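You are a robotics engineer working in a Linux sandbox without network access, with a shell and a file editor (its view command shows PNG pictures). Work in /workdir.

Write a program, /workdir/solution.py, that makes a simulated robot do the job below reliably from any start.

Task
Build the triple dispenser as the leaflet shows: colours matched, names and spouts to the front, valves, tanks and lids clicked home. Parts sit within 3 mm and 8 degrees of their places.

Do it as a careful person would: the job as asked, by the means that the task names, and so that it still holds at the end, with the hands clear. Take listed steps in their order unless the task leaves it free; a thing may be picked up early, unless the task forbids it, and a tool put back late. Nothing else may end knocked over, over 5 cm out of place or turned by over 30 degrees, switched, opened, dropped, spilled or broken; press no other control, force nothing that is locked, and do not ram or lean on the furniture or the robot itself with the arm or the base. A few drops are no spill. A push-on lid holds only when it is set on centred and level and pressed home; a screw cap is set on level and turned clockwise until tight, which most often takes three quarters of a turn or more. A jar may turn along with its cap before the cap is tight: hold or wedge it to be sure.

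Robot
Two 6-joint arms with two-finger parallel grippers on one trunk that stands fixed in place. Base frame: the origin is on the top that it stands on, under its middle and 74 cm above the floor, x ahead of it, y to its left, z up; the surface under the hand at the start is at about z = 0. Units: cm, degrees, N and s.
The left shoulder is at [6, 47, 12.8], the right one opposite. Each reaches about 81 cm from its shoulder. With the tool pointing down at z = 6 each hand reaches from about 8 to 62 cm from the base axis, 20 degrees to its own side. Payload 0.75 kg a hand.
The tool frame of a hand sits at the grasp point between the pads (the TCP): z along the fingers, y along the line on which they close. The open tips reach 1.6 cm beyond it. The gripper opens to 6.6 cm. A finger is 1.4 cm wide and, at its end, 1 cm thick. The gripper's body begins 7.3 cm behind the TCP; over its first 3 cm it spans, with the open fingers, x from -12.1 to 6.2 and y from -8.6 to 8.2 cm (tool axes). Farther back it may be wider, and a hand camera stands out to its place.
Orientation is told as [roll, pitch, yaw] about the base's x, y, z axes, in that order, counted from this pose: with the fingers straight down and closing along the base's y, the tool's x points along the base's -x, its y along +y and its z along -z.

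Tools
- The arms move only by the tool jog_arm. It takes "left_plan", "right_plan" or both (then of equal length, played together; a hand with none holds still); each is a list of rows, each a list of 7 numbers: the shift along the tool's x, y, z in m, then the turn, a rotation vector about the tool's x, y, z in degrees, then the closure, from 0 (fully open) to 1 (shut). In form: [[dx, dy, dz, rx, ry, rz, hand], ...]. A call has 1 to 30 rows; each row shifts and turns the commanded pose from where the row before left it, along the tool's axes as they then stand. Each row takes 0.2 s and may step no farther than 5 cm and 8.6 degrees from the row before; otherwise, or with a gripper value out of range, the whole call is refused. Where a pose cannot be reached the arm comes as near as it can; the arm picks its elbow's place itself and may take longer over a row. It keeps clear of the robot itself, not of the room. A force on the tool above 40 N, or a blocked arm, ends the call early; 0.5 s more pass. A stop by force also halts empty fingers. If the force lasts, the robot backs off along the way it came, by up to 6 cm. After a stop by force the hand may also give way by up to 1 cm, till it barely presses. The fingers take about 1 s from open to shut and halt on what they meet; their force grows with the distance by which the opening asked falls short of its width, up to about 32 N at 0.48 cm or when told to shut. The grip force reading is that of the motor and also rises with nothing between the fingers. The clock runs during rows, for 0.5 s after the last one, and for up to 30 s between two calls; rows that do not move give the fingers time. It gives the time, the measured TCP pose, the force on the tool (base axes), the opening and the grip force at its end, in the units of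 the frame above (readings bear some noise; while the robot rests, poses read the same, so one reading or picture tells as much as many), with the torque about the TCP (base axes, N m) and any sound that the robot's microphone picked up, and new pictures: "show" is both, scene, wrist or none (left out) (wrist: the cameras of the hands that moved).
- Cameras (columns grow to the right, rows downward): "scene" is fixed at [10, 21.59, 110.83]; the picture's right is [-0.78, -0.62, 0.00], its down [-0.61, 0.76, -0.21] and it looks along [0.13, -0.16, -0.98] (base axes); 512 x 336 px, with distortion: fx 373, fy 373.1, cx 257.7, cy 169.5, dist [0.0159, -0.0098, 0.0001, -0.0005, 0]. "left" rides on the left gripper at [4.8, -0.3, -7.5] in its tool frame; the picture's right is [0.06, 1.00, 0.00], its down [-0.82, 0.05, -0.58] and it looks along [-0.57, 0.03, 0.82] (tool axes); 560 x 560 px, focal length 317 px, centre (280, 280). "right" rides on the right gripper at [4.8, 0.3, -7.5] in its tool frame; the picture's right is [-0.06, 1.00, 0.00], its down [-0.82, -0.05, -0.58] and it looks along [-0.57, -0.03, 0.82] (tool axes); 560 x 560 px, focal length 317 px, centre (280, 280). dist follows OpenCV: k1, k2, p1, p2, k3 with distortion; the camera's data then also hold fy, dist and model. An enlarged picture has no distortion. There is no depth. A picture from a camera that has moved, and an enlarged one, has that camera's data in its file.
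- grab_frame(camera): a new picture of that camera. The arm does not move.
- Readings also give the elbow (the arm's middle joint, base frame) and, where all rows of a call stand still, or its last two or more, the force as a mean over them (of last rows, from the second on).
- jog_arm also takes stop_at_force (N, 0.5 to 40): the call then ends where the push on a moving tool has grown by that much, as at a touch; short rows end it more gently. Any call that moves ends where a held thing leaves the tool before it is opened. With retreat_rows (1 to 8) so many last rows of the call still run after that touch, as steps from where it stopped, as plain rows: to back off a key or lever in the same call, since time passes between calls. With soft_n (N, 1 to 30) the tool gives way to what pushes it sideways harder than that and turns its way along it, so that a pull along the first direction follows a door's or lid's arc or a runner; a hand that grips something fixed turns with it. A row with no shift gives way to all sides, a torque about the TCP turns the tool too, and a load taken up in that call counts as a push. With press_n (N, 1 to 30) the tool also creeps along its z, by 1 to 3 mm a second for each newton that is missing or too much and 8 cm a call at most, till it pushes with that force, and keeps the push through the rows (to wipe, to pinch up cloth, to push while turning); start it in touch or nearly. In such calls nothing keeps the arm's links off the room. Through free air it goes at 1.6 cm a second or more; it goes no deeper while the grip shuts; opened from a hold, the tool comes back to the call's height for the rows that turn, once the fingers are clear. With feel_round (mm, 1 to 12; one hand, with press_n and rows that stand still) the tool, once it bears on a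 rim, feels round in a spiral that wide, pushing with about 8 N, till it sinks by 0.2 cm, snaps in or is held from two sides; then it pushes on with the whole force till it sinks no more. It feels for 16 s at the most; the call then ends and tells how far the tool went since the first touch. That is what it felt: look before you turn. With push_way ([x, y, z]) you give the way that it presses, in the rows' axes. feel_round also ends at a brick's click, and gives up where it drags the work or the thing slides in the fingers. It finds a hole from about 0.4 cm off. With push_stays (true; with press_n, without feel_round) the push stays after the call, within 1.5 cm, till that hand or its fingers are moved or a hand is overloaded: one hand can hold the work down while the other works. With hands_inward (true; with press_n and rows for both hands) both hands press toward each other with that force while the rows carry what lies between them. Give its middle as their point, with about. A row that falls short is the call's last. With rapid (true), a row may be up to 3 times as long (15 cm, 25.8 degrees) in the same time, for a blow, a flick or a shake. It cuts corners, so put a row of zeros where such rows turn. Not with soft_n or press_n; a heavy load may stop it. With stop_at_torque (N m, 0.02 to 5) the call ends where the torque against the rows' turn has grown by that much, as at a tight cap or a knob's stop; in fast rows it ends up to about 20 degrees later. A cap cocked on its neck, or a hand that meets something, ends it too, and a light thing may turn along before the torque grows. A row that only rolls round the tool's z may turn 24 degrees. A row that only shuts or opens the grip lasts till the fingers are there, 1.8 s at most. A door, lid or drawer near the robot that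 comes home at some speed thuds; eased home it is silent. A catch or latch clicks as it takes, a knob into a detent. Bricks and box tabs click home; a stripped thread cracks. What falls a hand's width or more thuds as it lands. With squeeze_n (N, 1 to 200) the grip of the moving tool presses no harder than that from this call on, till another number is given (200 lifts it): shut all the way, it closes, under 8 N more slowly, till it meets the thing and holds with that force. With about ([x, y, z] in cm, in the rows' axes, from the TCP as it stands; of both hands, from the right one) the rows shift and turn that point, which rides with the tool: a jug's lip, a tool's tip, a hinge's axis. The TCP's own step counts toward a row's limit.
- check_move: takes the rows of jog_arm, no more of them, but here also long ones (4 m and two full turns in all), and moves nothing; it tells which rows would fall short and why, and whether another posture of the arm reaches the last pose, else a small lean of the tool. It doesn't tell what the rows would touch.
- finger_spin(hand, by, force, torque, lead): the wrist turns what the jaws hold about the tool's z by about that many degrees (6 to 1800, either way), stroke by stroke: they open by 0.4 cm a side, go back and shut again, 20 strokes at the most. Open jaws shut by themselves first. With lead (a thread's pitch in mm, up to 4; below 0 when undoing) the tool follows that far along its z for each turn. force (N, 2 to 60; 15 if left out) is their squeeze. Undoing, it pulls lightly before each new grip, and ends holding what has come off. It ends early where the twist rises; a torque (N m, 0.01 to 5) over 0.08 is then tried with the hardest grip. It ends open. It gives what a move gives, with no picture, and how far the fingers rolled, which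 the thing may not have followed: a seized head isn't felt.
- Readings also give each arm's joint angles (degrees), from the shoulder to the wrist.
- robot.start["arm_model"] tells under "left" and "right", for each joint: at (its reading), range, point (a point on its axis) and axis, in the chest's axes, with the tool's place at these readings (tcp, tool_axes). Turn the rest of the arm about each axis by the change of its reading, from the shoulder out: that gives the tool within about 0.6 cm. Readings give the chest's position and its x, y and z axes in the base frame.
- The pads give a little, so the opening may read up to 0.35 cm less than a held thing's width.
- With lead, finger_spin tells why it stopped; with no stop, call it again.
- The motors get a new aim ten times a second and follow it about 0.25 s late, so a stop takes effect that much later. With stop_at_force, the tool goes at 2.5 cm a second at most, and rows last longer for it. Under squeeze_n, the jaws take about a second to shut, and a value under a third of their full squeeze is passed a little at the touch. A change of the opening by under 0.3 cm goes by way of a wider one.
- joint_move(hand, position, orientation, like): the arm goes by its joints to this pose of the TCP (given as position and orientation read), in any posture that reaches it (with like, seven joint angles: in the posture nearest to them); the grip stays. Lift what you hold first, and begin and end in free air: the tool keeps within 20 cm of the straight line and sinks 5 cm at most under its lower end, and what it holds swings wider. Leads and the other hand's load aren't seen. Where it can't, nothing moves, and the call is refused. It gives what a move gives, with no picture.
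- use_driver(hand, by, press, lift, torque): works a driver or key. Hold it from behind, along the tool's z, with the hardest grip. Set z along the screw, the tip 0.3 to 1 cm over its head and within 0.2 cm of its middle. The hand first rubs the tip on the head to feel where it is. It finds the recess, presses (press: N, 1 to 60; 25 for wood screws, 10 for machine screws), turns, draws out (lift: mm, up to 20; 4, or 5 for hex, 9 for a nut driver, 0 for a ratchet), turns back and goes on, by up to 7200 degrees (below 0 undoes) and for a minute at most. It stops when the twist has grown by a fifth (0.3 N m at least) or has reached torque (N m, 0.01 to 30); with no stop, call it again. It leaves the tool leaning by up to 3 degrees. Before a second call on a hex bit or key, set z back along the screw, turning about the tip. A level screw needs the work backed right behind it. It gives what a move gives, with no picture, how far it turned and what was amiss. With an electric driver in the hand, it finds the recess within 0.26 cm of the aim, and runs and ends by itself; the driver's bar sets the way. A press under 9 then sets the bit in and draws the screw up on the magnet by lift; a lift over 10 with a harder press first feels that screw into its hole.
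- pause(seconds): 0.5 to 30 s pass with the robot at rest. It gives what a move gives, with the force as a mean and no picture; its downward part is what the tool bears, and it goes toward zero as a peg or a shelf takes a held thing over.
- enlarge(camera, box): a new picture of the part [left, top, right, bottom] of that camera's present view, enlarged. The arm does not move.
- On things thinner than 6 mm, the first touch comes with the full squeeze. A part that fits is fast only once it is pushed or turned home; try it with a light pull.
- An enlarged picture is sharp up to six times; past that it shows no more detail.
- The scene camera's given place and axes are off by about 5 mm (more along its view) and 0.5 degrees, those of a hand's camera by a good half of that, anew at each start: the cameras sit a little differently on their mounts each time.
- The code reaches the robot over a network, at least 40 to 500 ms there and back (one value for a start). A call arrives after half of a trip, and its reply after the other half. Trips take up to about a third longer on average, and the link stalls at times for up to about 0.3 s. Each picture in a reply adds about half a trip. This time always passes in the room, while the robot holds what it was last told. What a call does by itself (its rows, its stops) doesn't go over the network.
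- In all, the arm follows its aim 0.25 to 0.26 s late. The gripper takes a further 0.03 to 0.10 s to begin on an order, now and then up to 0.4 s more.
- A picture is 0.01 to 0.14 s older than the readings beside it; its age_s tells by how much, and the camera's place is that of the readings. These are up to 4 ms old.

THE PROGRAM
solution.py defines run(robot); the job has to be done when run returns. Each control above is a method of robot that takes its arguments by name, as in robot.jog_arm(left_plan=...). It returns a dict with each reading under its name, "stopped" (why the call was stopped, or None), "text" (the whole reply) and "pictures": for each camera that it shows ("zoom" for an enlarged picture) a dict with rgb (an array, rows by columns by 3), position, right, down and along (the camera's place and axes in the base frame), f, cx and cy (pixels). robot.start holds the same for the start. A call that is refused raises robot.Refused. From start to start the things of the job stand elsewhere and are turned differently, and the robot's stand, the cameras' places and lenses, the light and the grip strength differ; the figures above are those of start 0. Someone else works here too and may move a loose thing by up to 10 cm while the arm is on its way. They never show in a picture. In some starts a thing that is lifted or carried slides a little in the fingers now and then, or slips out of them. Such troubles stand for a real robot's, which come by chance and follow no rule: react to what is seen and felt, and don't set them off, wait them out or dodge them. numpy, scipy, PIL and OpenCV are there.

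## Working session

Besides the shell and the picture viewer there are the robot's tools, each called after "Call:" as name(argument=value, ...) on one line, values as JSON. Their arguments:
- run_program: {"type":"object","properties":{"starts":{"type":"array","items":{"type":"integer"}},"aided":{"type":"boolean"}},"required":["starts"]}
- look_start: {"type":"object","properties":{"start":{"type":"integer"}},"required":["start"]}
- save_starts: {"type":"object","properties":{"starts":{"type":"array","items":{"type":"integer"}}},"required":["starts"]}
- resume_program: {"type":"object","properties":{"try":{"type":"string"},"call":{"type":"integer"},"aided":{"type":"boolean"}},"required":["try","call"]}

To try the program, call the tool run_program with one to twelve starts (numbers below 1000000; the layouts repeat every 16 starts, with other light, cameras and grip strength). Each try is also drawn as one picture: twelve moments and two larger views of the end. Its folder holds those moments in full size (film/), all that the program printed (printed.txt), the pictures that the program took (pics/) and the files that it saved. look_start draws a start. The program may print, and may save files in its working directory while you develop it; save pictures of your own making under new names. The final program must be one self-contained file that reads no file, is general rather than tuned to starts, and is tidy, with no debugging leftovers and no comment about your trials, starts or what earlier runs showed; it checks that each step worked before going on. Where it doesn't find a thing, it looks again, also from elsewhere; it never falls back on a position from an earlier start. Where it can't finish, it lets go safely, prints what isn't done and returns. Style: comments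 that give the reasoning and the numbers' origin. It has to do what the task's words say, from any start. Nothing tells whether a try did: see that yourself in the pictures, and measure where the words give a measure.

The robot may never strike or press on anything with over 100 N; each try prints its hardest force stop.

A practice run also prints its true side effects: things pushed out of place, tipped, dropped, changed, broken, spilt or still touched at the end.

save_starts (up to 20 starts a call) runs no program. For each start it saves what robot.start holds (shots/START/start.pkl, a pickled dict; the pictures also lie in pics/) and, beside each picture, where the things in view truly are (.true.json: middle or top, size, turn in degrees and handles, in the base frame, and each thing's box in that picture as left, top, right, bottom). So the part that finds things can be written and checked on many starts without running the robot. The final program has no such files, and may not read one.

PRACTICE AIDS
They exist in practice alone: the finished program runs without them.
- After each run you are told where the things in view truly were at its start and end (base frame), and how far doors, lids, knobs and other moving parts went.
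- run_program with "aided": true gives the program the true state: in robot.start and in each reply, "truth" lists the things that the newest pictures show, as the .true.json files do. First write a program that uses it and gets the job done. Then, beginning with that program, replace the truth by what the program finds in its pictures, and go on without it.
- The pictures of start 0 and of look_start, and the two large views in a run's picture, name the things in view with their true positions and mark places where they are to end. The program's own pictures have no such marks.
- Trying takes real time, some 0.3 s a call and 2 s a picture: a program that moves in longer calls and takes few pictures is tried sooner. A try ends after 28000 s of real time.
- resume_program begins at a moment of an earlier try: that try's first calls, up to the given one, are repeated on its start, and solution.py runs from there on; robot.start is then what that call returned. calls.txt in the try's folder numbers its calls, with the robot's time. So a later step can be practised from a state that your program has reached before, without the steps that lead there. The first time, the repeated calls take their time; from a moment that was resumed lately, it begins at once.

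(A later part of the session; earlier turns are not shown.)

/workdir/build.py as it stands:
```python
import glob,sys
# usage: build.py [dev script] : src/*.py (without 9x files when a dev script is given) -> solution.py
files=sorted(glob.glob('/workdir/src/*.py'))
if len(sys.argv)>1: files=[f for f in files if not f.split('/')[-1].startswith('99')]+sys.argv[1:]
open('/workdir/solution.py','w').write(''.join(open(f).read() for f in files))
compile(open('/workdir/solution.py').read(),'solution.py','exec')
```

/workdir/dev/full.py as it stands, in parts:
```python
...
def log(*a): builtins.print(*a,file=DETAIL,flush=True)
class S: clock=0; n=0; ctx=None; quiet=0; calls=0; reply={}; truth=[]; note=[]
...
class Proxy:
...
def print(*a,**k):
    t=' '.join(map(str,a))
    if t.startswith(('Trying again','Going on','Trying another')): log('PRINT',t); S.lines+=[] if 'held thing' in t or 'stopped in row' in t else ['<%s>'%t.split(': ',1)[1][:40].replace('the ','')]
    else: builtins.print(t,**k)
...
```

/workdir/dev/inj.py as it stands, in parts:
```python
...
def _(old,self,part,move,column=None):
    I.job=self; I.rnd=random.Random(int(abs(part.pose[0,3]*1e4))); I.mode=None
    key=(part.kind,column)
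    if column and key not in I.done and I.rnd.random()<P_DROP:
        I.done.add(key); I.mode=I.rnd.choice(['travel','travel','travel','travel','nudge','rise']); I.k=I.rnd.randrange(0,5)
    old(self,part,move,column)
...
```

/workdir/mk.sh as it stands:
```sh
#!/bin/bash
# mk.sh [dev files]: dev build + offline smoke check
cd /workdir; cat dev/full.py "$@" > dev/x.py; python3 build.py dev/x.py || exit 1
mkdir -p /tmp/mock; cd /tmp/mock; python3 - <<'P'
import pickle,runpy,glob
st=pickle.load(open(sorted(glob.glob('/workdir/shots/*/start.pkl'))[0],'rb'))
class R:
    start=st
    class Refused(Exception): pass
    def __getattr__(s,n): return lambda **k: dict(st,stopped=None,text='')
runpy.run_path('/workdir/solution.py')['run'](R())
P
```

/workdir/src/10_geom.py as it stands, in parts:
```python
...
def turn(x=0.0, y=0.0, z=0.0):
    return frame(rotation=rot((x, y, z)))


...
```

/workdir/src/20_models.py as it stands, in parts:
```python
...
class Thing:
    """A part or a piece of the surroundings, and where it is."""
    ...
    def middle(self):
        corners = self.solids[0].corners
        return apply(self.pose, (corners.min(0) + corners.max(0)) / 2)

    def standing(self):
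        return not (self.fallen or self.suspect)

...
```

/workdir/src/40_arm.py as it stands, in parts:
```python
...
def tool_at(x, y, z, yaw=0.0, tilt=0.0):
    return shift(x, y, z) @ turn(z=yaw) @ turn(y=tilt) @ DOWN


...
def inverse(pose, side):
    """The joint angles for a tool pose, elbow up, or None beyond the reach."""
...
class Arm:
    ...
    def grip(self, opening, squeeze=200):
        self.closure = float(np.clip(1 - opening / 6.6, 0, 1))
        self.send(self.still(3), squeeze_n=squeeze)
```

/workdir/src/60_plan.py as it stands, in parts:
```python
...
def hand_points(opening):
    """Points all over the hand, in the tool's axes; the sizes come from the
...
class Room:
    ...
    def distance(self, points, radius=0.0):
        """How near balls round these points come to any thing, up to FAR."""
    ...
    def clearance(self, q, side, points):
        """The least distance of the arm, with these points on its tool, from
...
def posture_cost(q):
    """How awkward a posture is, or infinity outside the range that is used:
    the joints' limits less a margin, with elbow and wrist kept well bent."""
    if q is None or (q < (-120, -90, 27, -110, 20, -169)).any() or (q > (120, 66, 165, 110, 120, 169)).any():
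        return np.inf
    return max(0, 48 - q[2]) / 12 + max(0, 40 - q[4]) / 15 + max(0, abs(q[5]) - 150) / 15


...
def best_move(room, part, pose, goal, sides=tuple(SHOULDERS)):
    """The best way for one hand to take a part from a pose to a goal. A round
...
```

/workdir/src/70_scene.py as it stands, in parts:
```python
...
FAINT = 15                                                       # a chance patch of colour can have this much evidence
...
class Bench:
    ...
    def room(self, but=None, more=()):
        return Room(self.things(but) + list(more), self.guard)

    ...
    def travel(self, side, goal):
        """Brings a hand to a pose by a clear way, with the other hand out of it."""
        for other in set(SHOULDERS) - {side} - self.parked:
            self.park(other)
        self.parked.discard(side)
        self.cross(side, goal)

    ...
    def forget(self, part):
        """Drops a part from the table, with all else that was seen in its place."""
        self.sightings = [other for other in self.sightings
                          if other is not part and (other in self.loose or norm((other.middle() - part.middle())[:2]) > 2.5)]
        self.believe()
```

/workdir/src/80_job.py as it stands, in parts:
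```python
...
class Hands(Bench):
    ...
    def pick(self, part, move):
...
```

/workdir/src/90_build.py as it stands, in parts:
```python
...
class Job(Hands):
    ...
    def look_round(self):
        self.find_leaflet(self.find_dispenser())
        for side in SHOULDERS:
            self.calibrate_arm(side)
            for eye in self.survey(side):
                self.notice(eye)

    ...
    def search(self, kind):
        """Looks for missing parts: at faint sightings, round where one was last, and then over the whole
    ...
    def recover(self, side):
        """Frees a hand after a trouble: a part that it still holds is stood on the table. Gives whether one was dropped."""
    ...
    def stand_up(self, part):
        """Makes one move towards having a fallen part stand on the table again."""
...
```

```bash
cd /workdir && cat src/55_fallen.py src/20_models.py
```

```text
# ---------------------------------------------------------------------------
# Parts that have fallen may lie any way up and on top of anything. Their
# poses are found from several pictures together.
# ---------------------------------------------------------------------------

# The turns in which each kind comes to rest on a table, its heading aside.
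RESTING = {"plate": ((0, 0, 0), (0, 90, 0), (90, 0, 0)), "valve": ((0, 0, 0), (0, 90, 0)), "strainer": ((0, 0, 0), (0, 73, 0), (0, 180, 0))}
RESTING = collections.defaultdict(lambda: ((0, 0, 0), (0, 90, 0)), RESTING)


@functools.cache
def whole_solids(kind, colour):
    """What is fitted to find a part. A strainer has little colour, so each of its faces is set off by its shade."""
    if kind != "strainer":
        return part_solids(kind, colour)[:1]
    faces = [((2.35, 1.8), (2.35, 2.9)), ((1.85, 0.02), (2.1, 0.8), (2.1, 1.8)), ((2.3, 2.9), (2.3, 3.0)),
             ((1.89, 3.0), (1.89, 3.02)), ((1.85, 0), (1.85, 0.02))]
    return [Solid(lathe(*rings), f"shade {k}") for k, rings in enumerate(faces)]


@functools.cache
def attitudes(kind, resting):
    """Rotations about 20 degrees apart that give all of a kind's outlines, or those of it at rest on a table."""
    spins = np.arange(0, {"plate": 180, "valve": 90}.get(kind, 1), 18)
    if resting:
        return [turn(z=yaw) @ turn(*rest) for rest in RESTING[kind] for yaw in (range(0, 360, 18) if sum(rest) % 180 else spins)]
    k = np.arange(100)
    leans, bearings = np.degrees(np.arccos(0.99 - k / 50)), 137.5 * k     # a spiral that covers a sphere evenly
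    return [turn(z=bearing) @ turn(y=lean) @ turn(z=spin) for lean, bearing in zip(leans, bearings)
            for spin in spins if lean < 90 or kind == "strainer"]


class Shot:
    """An enlarged picture, kept with the camera's pose and the known things in it. `votes` is a
    coarse copy: 1 where it shows the colour sought, -1 where not, 0 where a known thing has that colour."""

    def __init__(self, view, camera, others, colour):
        self.view, self.camera, self.coarse = view, camera, view.shrunk(8)
        which, depth = self.coarse.cast(others, np.argwhere(np.ones(self.coarse.size[::-1]))[:, ::-1].astype(float))
        self.others, self.depth = [others[k] for k in set(which) - {-1}], depth.reshape(self.coarse.size[::-1])
        self.votes = patches(self.coarse, colour, others)

    def see(self, solids, pose):
        return [(solid, inv(self.camera) @ pose) for solid in solids]

    def vote(self, points):
        """The votes for these points being part of it; none for those that are hidden."""
        seen = apply(inv(self.camera), points)
        pixels = self.coarse.pixels(seen)
        columns, rows = np.moveaxis(np.round(pixels).astype(int).clip(0, self.coarse.size - 1), -1, 0)
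        return self.votes[rows, columns] * (self.depth[rows, columns] > seen[..., 2] - 0.5) * self.coarse.inside(pixels, 0)

    def match(self, solids, pose, middle):
        """Slides an outline by up to 5 pixels to where it fits best. Gives how well, from -1 to 1, and the pose there."""
        shape, seen = self.coarse.mask(self.see(solids, pose)).astype(np.float32), apply(inv(self.camera) @ pose, middle)
        pattern = shape - 0.8 * (cv2.dilate(shape, np.ones((5, 5))) - shape)
        votes = cv2.copyMakeBorder(self.votes * (self.depth > seen[2] - 1), *[5] * 4, cv2.BORDER_CONSTANT)
        _, score, _, place = cv2.minMaxLoc(cv2.matchTemplate(votes, pattern, cv2.TM_CCORR))
        return score / (np.abs(pattern).sum() + 1), shift(*self.camera[:3, :2] @ np.subtract(place, 5) * seen[2] / self.coarse.f) @ pose

    def show(self, part, pose, points, facing=None):
        """The colours at those of these points of a part that nothing hides, or None if that is under half of them."""
        seen = apply(inv(self.camera) @ pose, points)
        pixels, way = self.view.pixels(seen), self.camera[:3, 3] - apply(pose, points[0])
        depth = self.view.cast(self.see(part.solids[:1], pose) + self.others, pixels)[1]
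        pixels = pixels[self.view.inside(pixels) & (depth > seen[:, 2] - 0.3)]
        slanting = facing is not None and angle_between(pose[:3, :3] @ facing, way) > 70
        return None if slanting or len(pixels) < len(points) / 2 else self.view.sample(pixels[:, None])[:, 0]


def patches(view, colour, others):
    """1 where a view shows a colour, -1 where not, and 0 where one of these (solid, pose) would."""
    like = likeness(view.image, "pale" if colour == "white" else colour)
    shows = like > 0.3
    if colour == "black":
        # The base is nearly as dark as a seal, and so is a coloured part in the shade.
        bare = view.mask([(solid, pose) for solid, pose in others if not solid.colour])
        bare &= ~view.mask([(solid, pose) for solid, pose in others if solid.colour])
        shows = (like > 0.55 + 0.4 * bare) & (np.max([likeness(view.image, other) for other in COLOURS], 0) < 0.45)
    unknown = ~view.mask([(solid, pose) for solid, pose in others if solid.colour == colour], grow=1)
    return np.where(binary_fill_holes(shows & unknown), 1, -1.0 * unknown).astype(np.float32)


def find_middle(shots, part, near):
    """The place near a point that most pictures vote for."""
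    steps = np.arange(-5, 5.1, 0.4)
    grid = np.stack(np.meshgrid(steps, steps, steps, indexing="ij"), -1) + near
    votes = sum(shot.vote(grid) for shot in shots) * (grid[..., 2] > 0) - len(shots) * (grid[..., 2] <= 0)
    return grid.reshape(-1, 3)[gaussian_filter(votes, np.ptp(part.corners, axis=0).mean() / 2, mode="nearest").argmax()]


def find_outline(shots, part, near):
    """Fits a part's outline to all the pictures. Gives a score (near 1 for a clear fit), whether it rests on the table,
    its pose, and its pose in each picture. These differ, as each camera's own place is in doubt by about 2 mm."""
    solids = whole_solids(part.kind, part.colour)
    corners = np.concatenate([solid.corners for solid in solids])
    middle = np.array([0, 0, corners[:, 2].max() / 2])

    def merge(poses):
        """The last of these poses, moved to where the rays from the cameras through all of them meet."""
        rays = [apply(pose, middle) - shot.camera[:3, 3] for shot, pose in zip(shots, poses)]
        across = [np.eye(3) - np.outer(ray, ray) / (ray @ ray) for ray in rays]
        point = np.linalg.solve(sum(across), sum(a @ shot.camera[:3, 3] for a, shot in zip(across, shots)))
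        return shift(*point - apply(poses[-1], middle)) @ poses[-1]

    def slide(pose):
        scores, poses = zip(*(shot.match(solids, pose, middle) for shot in shots))
        return np.mean(scores), list(poses)

    def refine(poses, resting):
        pose, fits = merge(poses), []
        for doubt, reaches in ((1, (12, 7, 4)), (0.3, (4, 3))):
            # Turns are about its middle, in the robot's axes. Only they are handed on from picture to picture.
            carry = adjoint(inv(pose) @ shift(*apply(pose, middle)))
            cov = spread(0, 0, 0, *np.multiply((1, 1, 10) if resting else (10, 10, 10), doubt))
            for k, shot in enumerate(shots):
                start = shift(*apply(poses[k], middle) - apply(pose, middle)) @ pose
                cov = block_diag(spread(0.25, 0.25, 0.25), cov[3:, 3:] + spread(0.3, 0.3, 0.3))
                fits.append(Fit(shot.view, solids, inv(shot.camera) @ start, carry @ cov @ carry.T, shot.others, reaches, step=9))
                pose = poses[k] = shot.camera @ fits[-1].pose
                cov = np.linalg.solve(carry, np.linalg.solve(carry, fits[-1].cov).T)
        pose = merge(poses)
        support, lowest = sum(fit.hits for fit in fits) / (sum(fit.seen for fit in fits) + 1), apply(pose, corners)[:, 2].min()
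        # A fit that is free to turn always gains a little, so rest on the table gets a start.
        resting = resting and lowest < 0.6
        return (support + slide(pose)[0]) / 2 + 0.05 * resting + 0.3 * min(lowest + 0.4, 0), resting, pose, poses

    start, results = shift(*find_middle(shots, part, near)), []
    for resting in (True, False):
        tries = sorted((slide(start @ attitude @ shift(*-middle)) for attitude in attitudes(part.kind, resting)), key=lambda t: -t[0])
        results += [refine(slide(merge(poses))[1], resting) for _, poses in tries[:22 if resting and part.kind == "strainer" else 4]]
    return max(results, key=lambda t: t[0])


def disc(radius, z):
    return np.concatenate([lathe((r, z), n=16) for r in np.linspace(0.2, 1, 5) * radius])


def marks(shot, part, pose):
    """How well a picture agrees with a pose in what the outline does not tell: each mark counts up to 1 for or against."""
    def share(points, test, middle, facing=None):
        colours = shot.show(part, pose, np.array(points), facing)
        return 0.0 if colours is None else float(np.clip(test(colours) / middle - 1, -1, 1))

    def uneven(colours):
        return np.ptp(np.percentile(np.log(colours.mean(1) + 0.05), (10, 90))) / 2.5

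    def lettered(colours):
        # White letters lift the colour's weakest channel well above that of the bare face.
        return (colours.min(1) > 1.5 * np.percentile(colours.min(1), 20) + 0.03).mean()

    if part.kind in ("lid", "strainer"):
        # The hollow end is shaded unevenly, the closed one is not.
        top, radius, sign = (3.0, 1.4, 1) if part.kind == "strainer" else (2.4, 2.1, -1)
        return sign * (share(disc(radius, top), uneven, 0.05, (0, 0, 1)) - share(disc(radius, 0), uneven, 0.05, (0, 0, -1)))
    if part.kind == "tank":
        # An opaque band runs round it from 0.3 to 2.1 cm up.
        bearing = np.arctan2(*apply(inv(pose), shot.camera[:3, 3])[1::-1]) + np.linspace(-0.7, 0.7, 12)
        foot, top = (shot.show(part, pose, np.array([(2.4 * np.cos(a), 2.4 * np.sin(a), z + up) for a in bearing for up in (0, 0.4, 0.8)]))
                     for z in (0.8, 6.4))
        depth = [np.median(np.ptp(colours, axis=1) / colours.mean(1)) for colours in (foot, top) if colours is not None]
        return float(np.clip(np.log(depth[0] / depth[1]) / 0.2, -1, 1)) if len(depth) == 2 else 0.0
    if part.kind == "plate":
        # The letters stand above the middle, clear of the slot's rim.
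        def face(x, low, high):
            return share([(x, y, z) for y in np.linspace(-1.6, 1.6, 50) for z in np.linspace(low, high, 6)], lettered, 0.07, (x, 0, 0))

        return face(-0.7, 1.1, 1.9) - face(0.7, 1.1, 1.9) + face(-0.7, 1.5, 1.9) - face(-0.7, 0.5, 0.9)
    if part.kind == "valve":
        def grey(colours):
            return (likeness(colours, part.colour) < 0.2).mean()

        # The stub and the push bar hide the faces behind them. The spout mirrors light and dark in streaks.
        bar = [(-2.3, y, z) for y in np.linspace(-1.2, 1.2, 12) for z in (2.4, 2.65, 2.9)]
        spout = [(x, y, 1.4) for x in np.linspace(-4.5, -2.9, 14) for y in (-0.25, 0, 0.25)]
        return (share(disc(0.6, 3.6), grey, 0.4, (0, 0, 1)) - share(disc(0.6, 0), grey, 0.4, (0, 0, -1)) + share(bar, grey, 0.3, (-1, 0, 0))
                - share(np.multiply(bar, (-1, 1, 1)), grey, 0.3, (1, 0, 0)) + 0.5 * share(spout, lambda c: uneven(c) * grey(c), 0.15))
    return 0.0


def find_pose(shots, part, near):
    """Gives a score, whether the part rests on the table, its pose, and by how much its marks lead those of any other pose."""
    score, resting, pose, poses = find_outline(shots, part, near)
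    middle = shift(z=3.6 / 2 if part.kind == "valve" else part.corners[:, 2].max() / 2)
    twins = [middle @ turn(x=flip) @ turn(z=spin) @ inv(middle)
             for flip in (0, 180) for spin in range(0, 360, {"plate": 180, "valve": 90}.get(part.kind, 360))]
    # Nothing reaches into the table; other things being equal, it is upright.
    scores = np.array([sum(marks(shot, part, seen @ twin) for shot, seen in zip(shots, poses)) + 0.01 * (pose @ twin)[2, 2]
                       - 9 * (part.lowest(pose @ twin) < -1) for twin in twins])
    return score, resting, pose @ twins[scores.argmax()], scores.max() - np.sort(scores)[-2]


# ---------------------------------------------------------------------------
# Shapes. Every thing is a list of convex solids, so that its outline in a
# picture is the hull of the projected corners.
# ---------------------------------------------------------------------------

class Solid:
    """A convex solid. `colour` names what sets its outline off from the
    background (None: it only hides other things). A `hole` is an opening in a
    face of that colour."""

    def __init__(self, corners, colour=None, hole=False):
        self.corners, self.colour, self.hole = np.asarray(corners, float), colour, hole
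        self.planes = np.unique(np.round(ConvexHull(self.corners).equations, 5), axis=0)


def box(xs, ys, zs, radius=0.0):
    """The corners of a box between these bounds, its edges rounded by `radius`."""
    bounds = np.array([xs, ys, zs], float)
    middle, half = bounds.mean(1), np.ptp(bounds, axis=1) / 2
    signs = np.array(list(itertools.product((-1, 1), repeat=3)))
    ways = np.r_[np.eye(3), (1 - np.eye(3)) / 2 ** 0.5] if radius else np.zeros((1, 3))
    return np.concatenate([middle + signs * (half - radius + radius * way) for way in ways])


def lathe(*rings, n=40):
    """The corners of a round body with these (radius, height) rings."""
    a = np.arange(n) * 2 * np.pi / n
    return np.concatenate([np.c_[r * np.cos(a), r * np.sin(a), np.full(n, z)] for r, z in rings])


def both(half):
    return -half, half


# The dispenser's own axes start on the table under the middle valve socket,
# with x to its back and y to its left. Its sizes come from close pictures.
COLOURS = ("blue", "green", "orange")
PITCH = 8.5        # from column to column
FLOOR = 0.6        # height of the floor of a name plate's slot
DECK = 2.8         # height of the floor of a valve's socket
SLOT_X = -9.2      # the row of slots lies this far before the sockets
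SLOT_RIM, SOCKET_RIM = 0.8, 0.6      # the rims' heights


def socket(x, y, z, inner, height, colour):
    """A rim round an opening of these half sizes: 0.3 thick, with a chamfer of 0.12 inside."""
    a, b = inner
    section = (0, 0), (0, height - 0.12), (0.12, height), (0.3, height), (0.3, 0)
    bars = [[(s * (a + out), end, up) for out, up in section for end in both(b + 0.3)] for s in (-1, 1)]
    bars += [[(end, s * (b + out), up) for out, up in section for end in both(a + 0.3)] for s in (-1, 1)]
    return [Solid(np.add(bar, (x, y, z)), colour) for bar in bars]


def base_solids(columns):
    solids = [Solid(box(both(2.9), both(12.5), (0, DECK - 0.02))), Solid(box((-10.8, 2.9), both(12.5), (0, FLOOR - 0.02)))]
    for colour, y in columns.items():
        solids += socket(0, y, DECK, (2.35, 2.35), SOCKET_RIM, colour)
        solids += socket(SLOT_X, y, FLOOR, (0.75, 2.75), SLOT_RIM, colour)
    return solids


# A part's axes start in the middle of its underside, its front towards -x.
@functools.cache
def part_solids(kind, colour):
    if kind == "plate":
        return [Solid(box(both(0.7), both(2.7), (0, 2.4), 0.15), colour)]
    if kind == "valve":
        return [Solid(box(both(2.3), both(2.3), (0, 3.6), 0.2), colour),
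                Solid(lathe((0.7, 3.6), (0.7, 5.08), (0.58, 5.2), n=20), "white"),
                Solid(box((-2.9, -2.3), both(1.5), (2.0, 3.3))),
                Solid(box((-4.9, -2.3), both(0.35), (0.5, 1.9)))]
    if kind == "seal":
        return [Solid(lathe((1.3, 0), (1.3, 0.9)), "black")]
    if kind == "tank":
        return [Solid(lathe((2.4, 0), (2.4, 8.0)), colour)]
    if kind == "strainer":
        return [Solid(lathe((2.35, 2.89), (2.24, 3.0)), "white"),
                Solid(lathe((1.89, 3.0), (1.89, 3.01)), "white", hole=True),
                Solid(lathe((2.34, 1.8), (2.34, 2.87))),
                Solid(lathe((1.85, 0), (2.1, 0.8), (2.1, 1.8)))]
    return [Solid(lathe((2.7, 0), (2.7, 2.25), (2.55, 2.4)), colour)]


def finger_solids(opening, margin=0.0):
    """Both fingers in the tool's axes, each a wedge with a bulge at its root.
    A section is (half width, inner face, outer face, z); the wedge's last
    3 cm are exact enough to tell where a hand camera sits."""
    wedge = [(0.515, 0.12, 0.315, 2.06), (1.34, 0.25, 1.5, -1.5)]
    shank = [(1.34, 0.25, 1.5, -1.5), (2.2, 0.35, 2.5, -4.3), (2.1, 0.6, 2.9, -7.0)]
    bulge = [(2.1, 0.3, 2.1, -3.0), (3.0, 0.4, 2.7, -3.9), (3.1, 0.4, 3.0, -4.7), (2.6, 0.5, 3.0, -5.6)]
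    solids = []
    for sections, colour in ((wedge, "black"), (shank, None), (bulge, None)):
        corners = np.array([(s * (x + margin), opening / 2 + y, z + margin)
                            for x, inner, outer, z in sections
                            for y in (inner - margin, outer + margin) for s in (-1, 1)])
        solids += [Solid(corners * (1, side, 1), colour) for side in (-1, 1)]
    return solids


def leaflet_solids():
    """An A3 sheet folded like a tent, with its axes in the middle of its lower edge."""
    return [Solid([(x, y, z) for x, z in ((0, 0), (15.2, 26.3), (16, 0)) for y in both(21)])]


def robot_solids():
    """The camera pole and the arms' feet."""
    solids = [Solid(lathe((6, 0), (6, 4), (3.5, 8), (3.5, 50), n=12))]
    for y in both(47):
        solids += [Solid(lathe(*rings, n=12) + (6, y, 0)) for rings in (((11.5, 0), (11.5, 1.5)), ((8, 0), (7, 18)))]
    return solids


class Thing:
    """A part or a piece of the surroundings, and where it is."""

    def __init__(self, kind, colour, pose, solids=None):
        self.kind, self.colour, self.pose = kind, colour, pose
        self.solids = solids or part_solids(kind, colour)
        self.corners = np.concatenate([solid.corners for solid in self.solids])
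        self.front_known = kind not in ("plate", "valve")
        self.evidence = 0.0                       # how surely it was seen
        self.failures = collections.Counter()     # of each (hand, tilt) that it was taken with
        self.relays = 0
        self.suspect = False                      # it may have fallen over, and has to be examined
        self.fallen = False                       # it does not stand upright on the table
        self.resting = True                       # it lies on nothing but the table
        self.column = None                        # where it is fitted

    def __str__(self):
        return f"{self.colour} {self.kind}" if self.colour in COLOURS else self.kind

    def middle(self):
        corners = self.solids[0].corners
        return apply(self.pose, (corners.min(0) + corners.max(0)) / 2)

    def standing(self):
        return not (self.fallen or self.suspect)

    def lowest(self, pose):
        return apply(pose, self.corners)[:, 2].min()

    def shift_to(self, pose):
        """Takes on a better pose. Unless it has fallen, it stays upright and with its front the way that it was known."""
        step = {"plate": 180, "valve": 90}.get(self.kind)
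        change = (heading(pose) - heading(self.pose) + step / 2) % step - step / 2 if step else 0
        self.pose = pose if self.fallen else shift(*pose[:3, 3]) @ turn(z=heading(self.pose) + change)
```

```bash
cd /workdir && cat > dev/tum.py <<'EOF'

# ---- targeted drop harness ----
_full_run=run
def run(robot):
    global P_DROP, CAP
    seed=int(robot.start['pictures']['scene']['rgb'].astype(np.int64).sum())
    CAP=36
    if seed%5<2:
        P_DROP=.25; builtins.print('mode inj'); return _full_run(robot)
    P_DROP=0; builtins.print('mode tumble'); CAP=32
    job=Job(Proxy(robot)); rnd=random.Random(seed)
    try:
        job.look_round()
        kinds=['plate','valve','tank','strainer','lid']; rnd.shuffle(kinds)
        for kind in kinds*2:
            try:
                job.upset=False
                opts=[(p,best_move(job.room(but=p),p,p.pose,p.pose)) for p in job.loose if p.kind==kind and p.standing() and p.evidence>FAINT]
                opts=[o for o in opts if o[1].side and o[1].cost<3]
                if not opts: continue
                part,m=rnd.choice(opts); log('\n#### DROP',part,'c%d'%S.calls); S.lines.append('#'+kind[:3]+' c%d'%S.calls)
                job.last_place=part.middle(); job.pick(part,m); arm=job.arms[m.side]; room=job.room()
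                for _ in range(3000):
                    place=np.array([rnd.uniform(18,46),rnd.uniform(-25,45),0])
                    if room.distance(np.array([place]),3)<1: continue
                    tool=tool_at(*(place+(0,0,rnd.uniform(8,12)+2*(part.kind=='tank'))),rnd.uniform(-180,180),0)@turn(x=rnd.uniform(-30,30),y=rnd.choice([-1,1])*rnd.uniform(45,65))
                    q=inverse(tool,m.side)
                    if posture_cost(q)<1.5 and room.clearance(q,m.side,hand_points(6.6))[0]>2: break
                job.travel(m.side,tool); arm.grip(6.6); arm.grip(0)
                job.last_kind=kind; job.recover(m.side); tries=4
                for _ in range(8):
                    try:
                        job.search(kind)
                        fallen=[p for p in job.loose if p.fallen and not p.suspect]
                        if not fallen:
                            have=[p for p in job.loose if p.kind==kind and p.standing()]
                            S.lines.append('OK' if len(have)>=3 else 'LOST'); break
                        job.stand_up(fallen[0])
                    except Trouble as e:
                        log('TROUBLE',e); S.lines.append('<%s>'%str(e)[:40]); tries-=1
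                        if not tries or job.held: S.lines.append('FAIL'); break
                else: S.lines.append('FAIL8')
                for p in [p for p in job.loose if p.fallen or p.suspect]:
                    job.forget(p); job.surroundings.append(Thing('junk',None,p.pose,p.solids))
                if S.lines[-1]!='OK' or job.held: kinds=[k for k in kinds if k!=kind]
                if job.held: break
            except Trouble as e:
                log('TROUBLE0',e); S.lines.append('<<%s>>'%str(e)[:40]); job.recover(m.side)
    except Exception as e:
        log(traceback.format_exc()); builtins.print('CRASH',repr(e)[:200])
    log('LINES','; '.join(S.lines)); builtins.print('; '.join(S.lines))
EOF
python3 - <<'EOF'
import re
s=open('/workdir/dev/inj.py').read()
s=s.replace("['travel','travel','travel','travel','nudge','rise']","['travel','travel','travel','travel','rise']")
open('/workdir/dev/inj.py','w').write(s)
EOF
./mk.sh dev/inj.py dev/tum.py
```

```text
mode tumble
CRASH KeyError('zoom')
```

```bash
cd /workdir && python3 - <<'EOF'
s=open('/workdir/dev/tum.py').read()
s=s.replace("rnd.shuffle(kinds)\n","rnd.shuffle(kinds); bad=set()\n").replace("if not opts: continue","if not opts or kind in bad: continue").replace("kinds=[k for k in kinds if k!=kind]","bad.add(kind)")
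open('/workdir/dev/tum.py','w').write(s)
EOF
./mk.sh dev/inj.py dev/tum.py
```

```text
mode tumble
CRASH KeyError('zoom')
```

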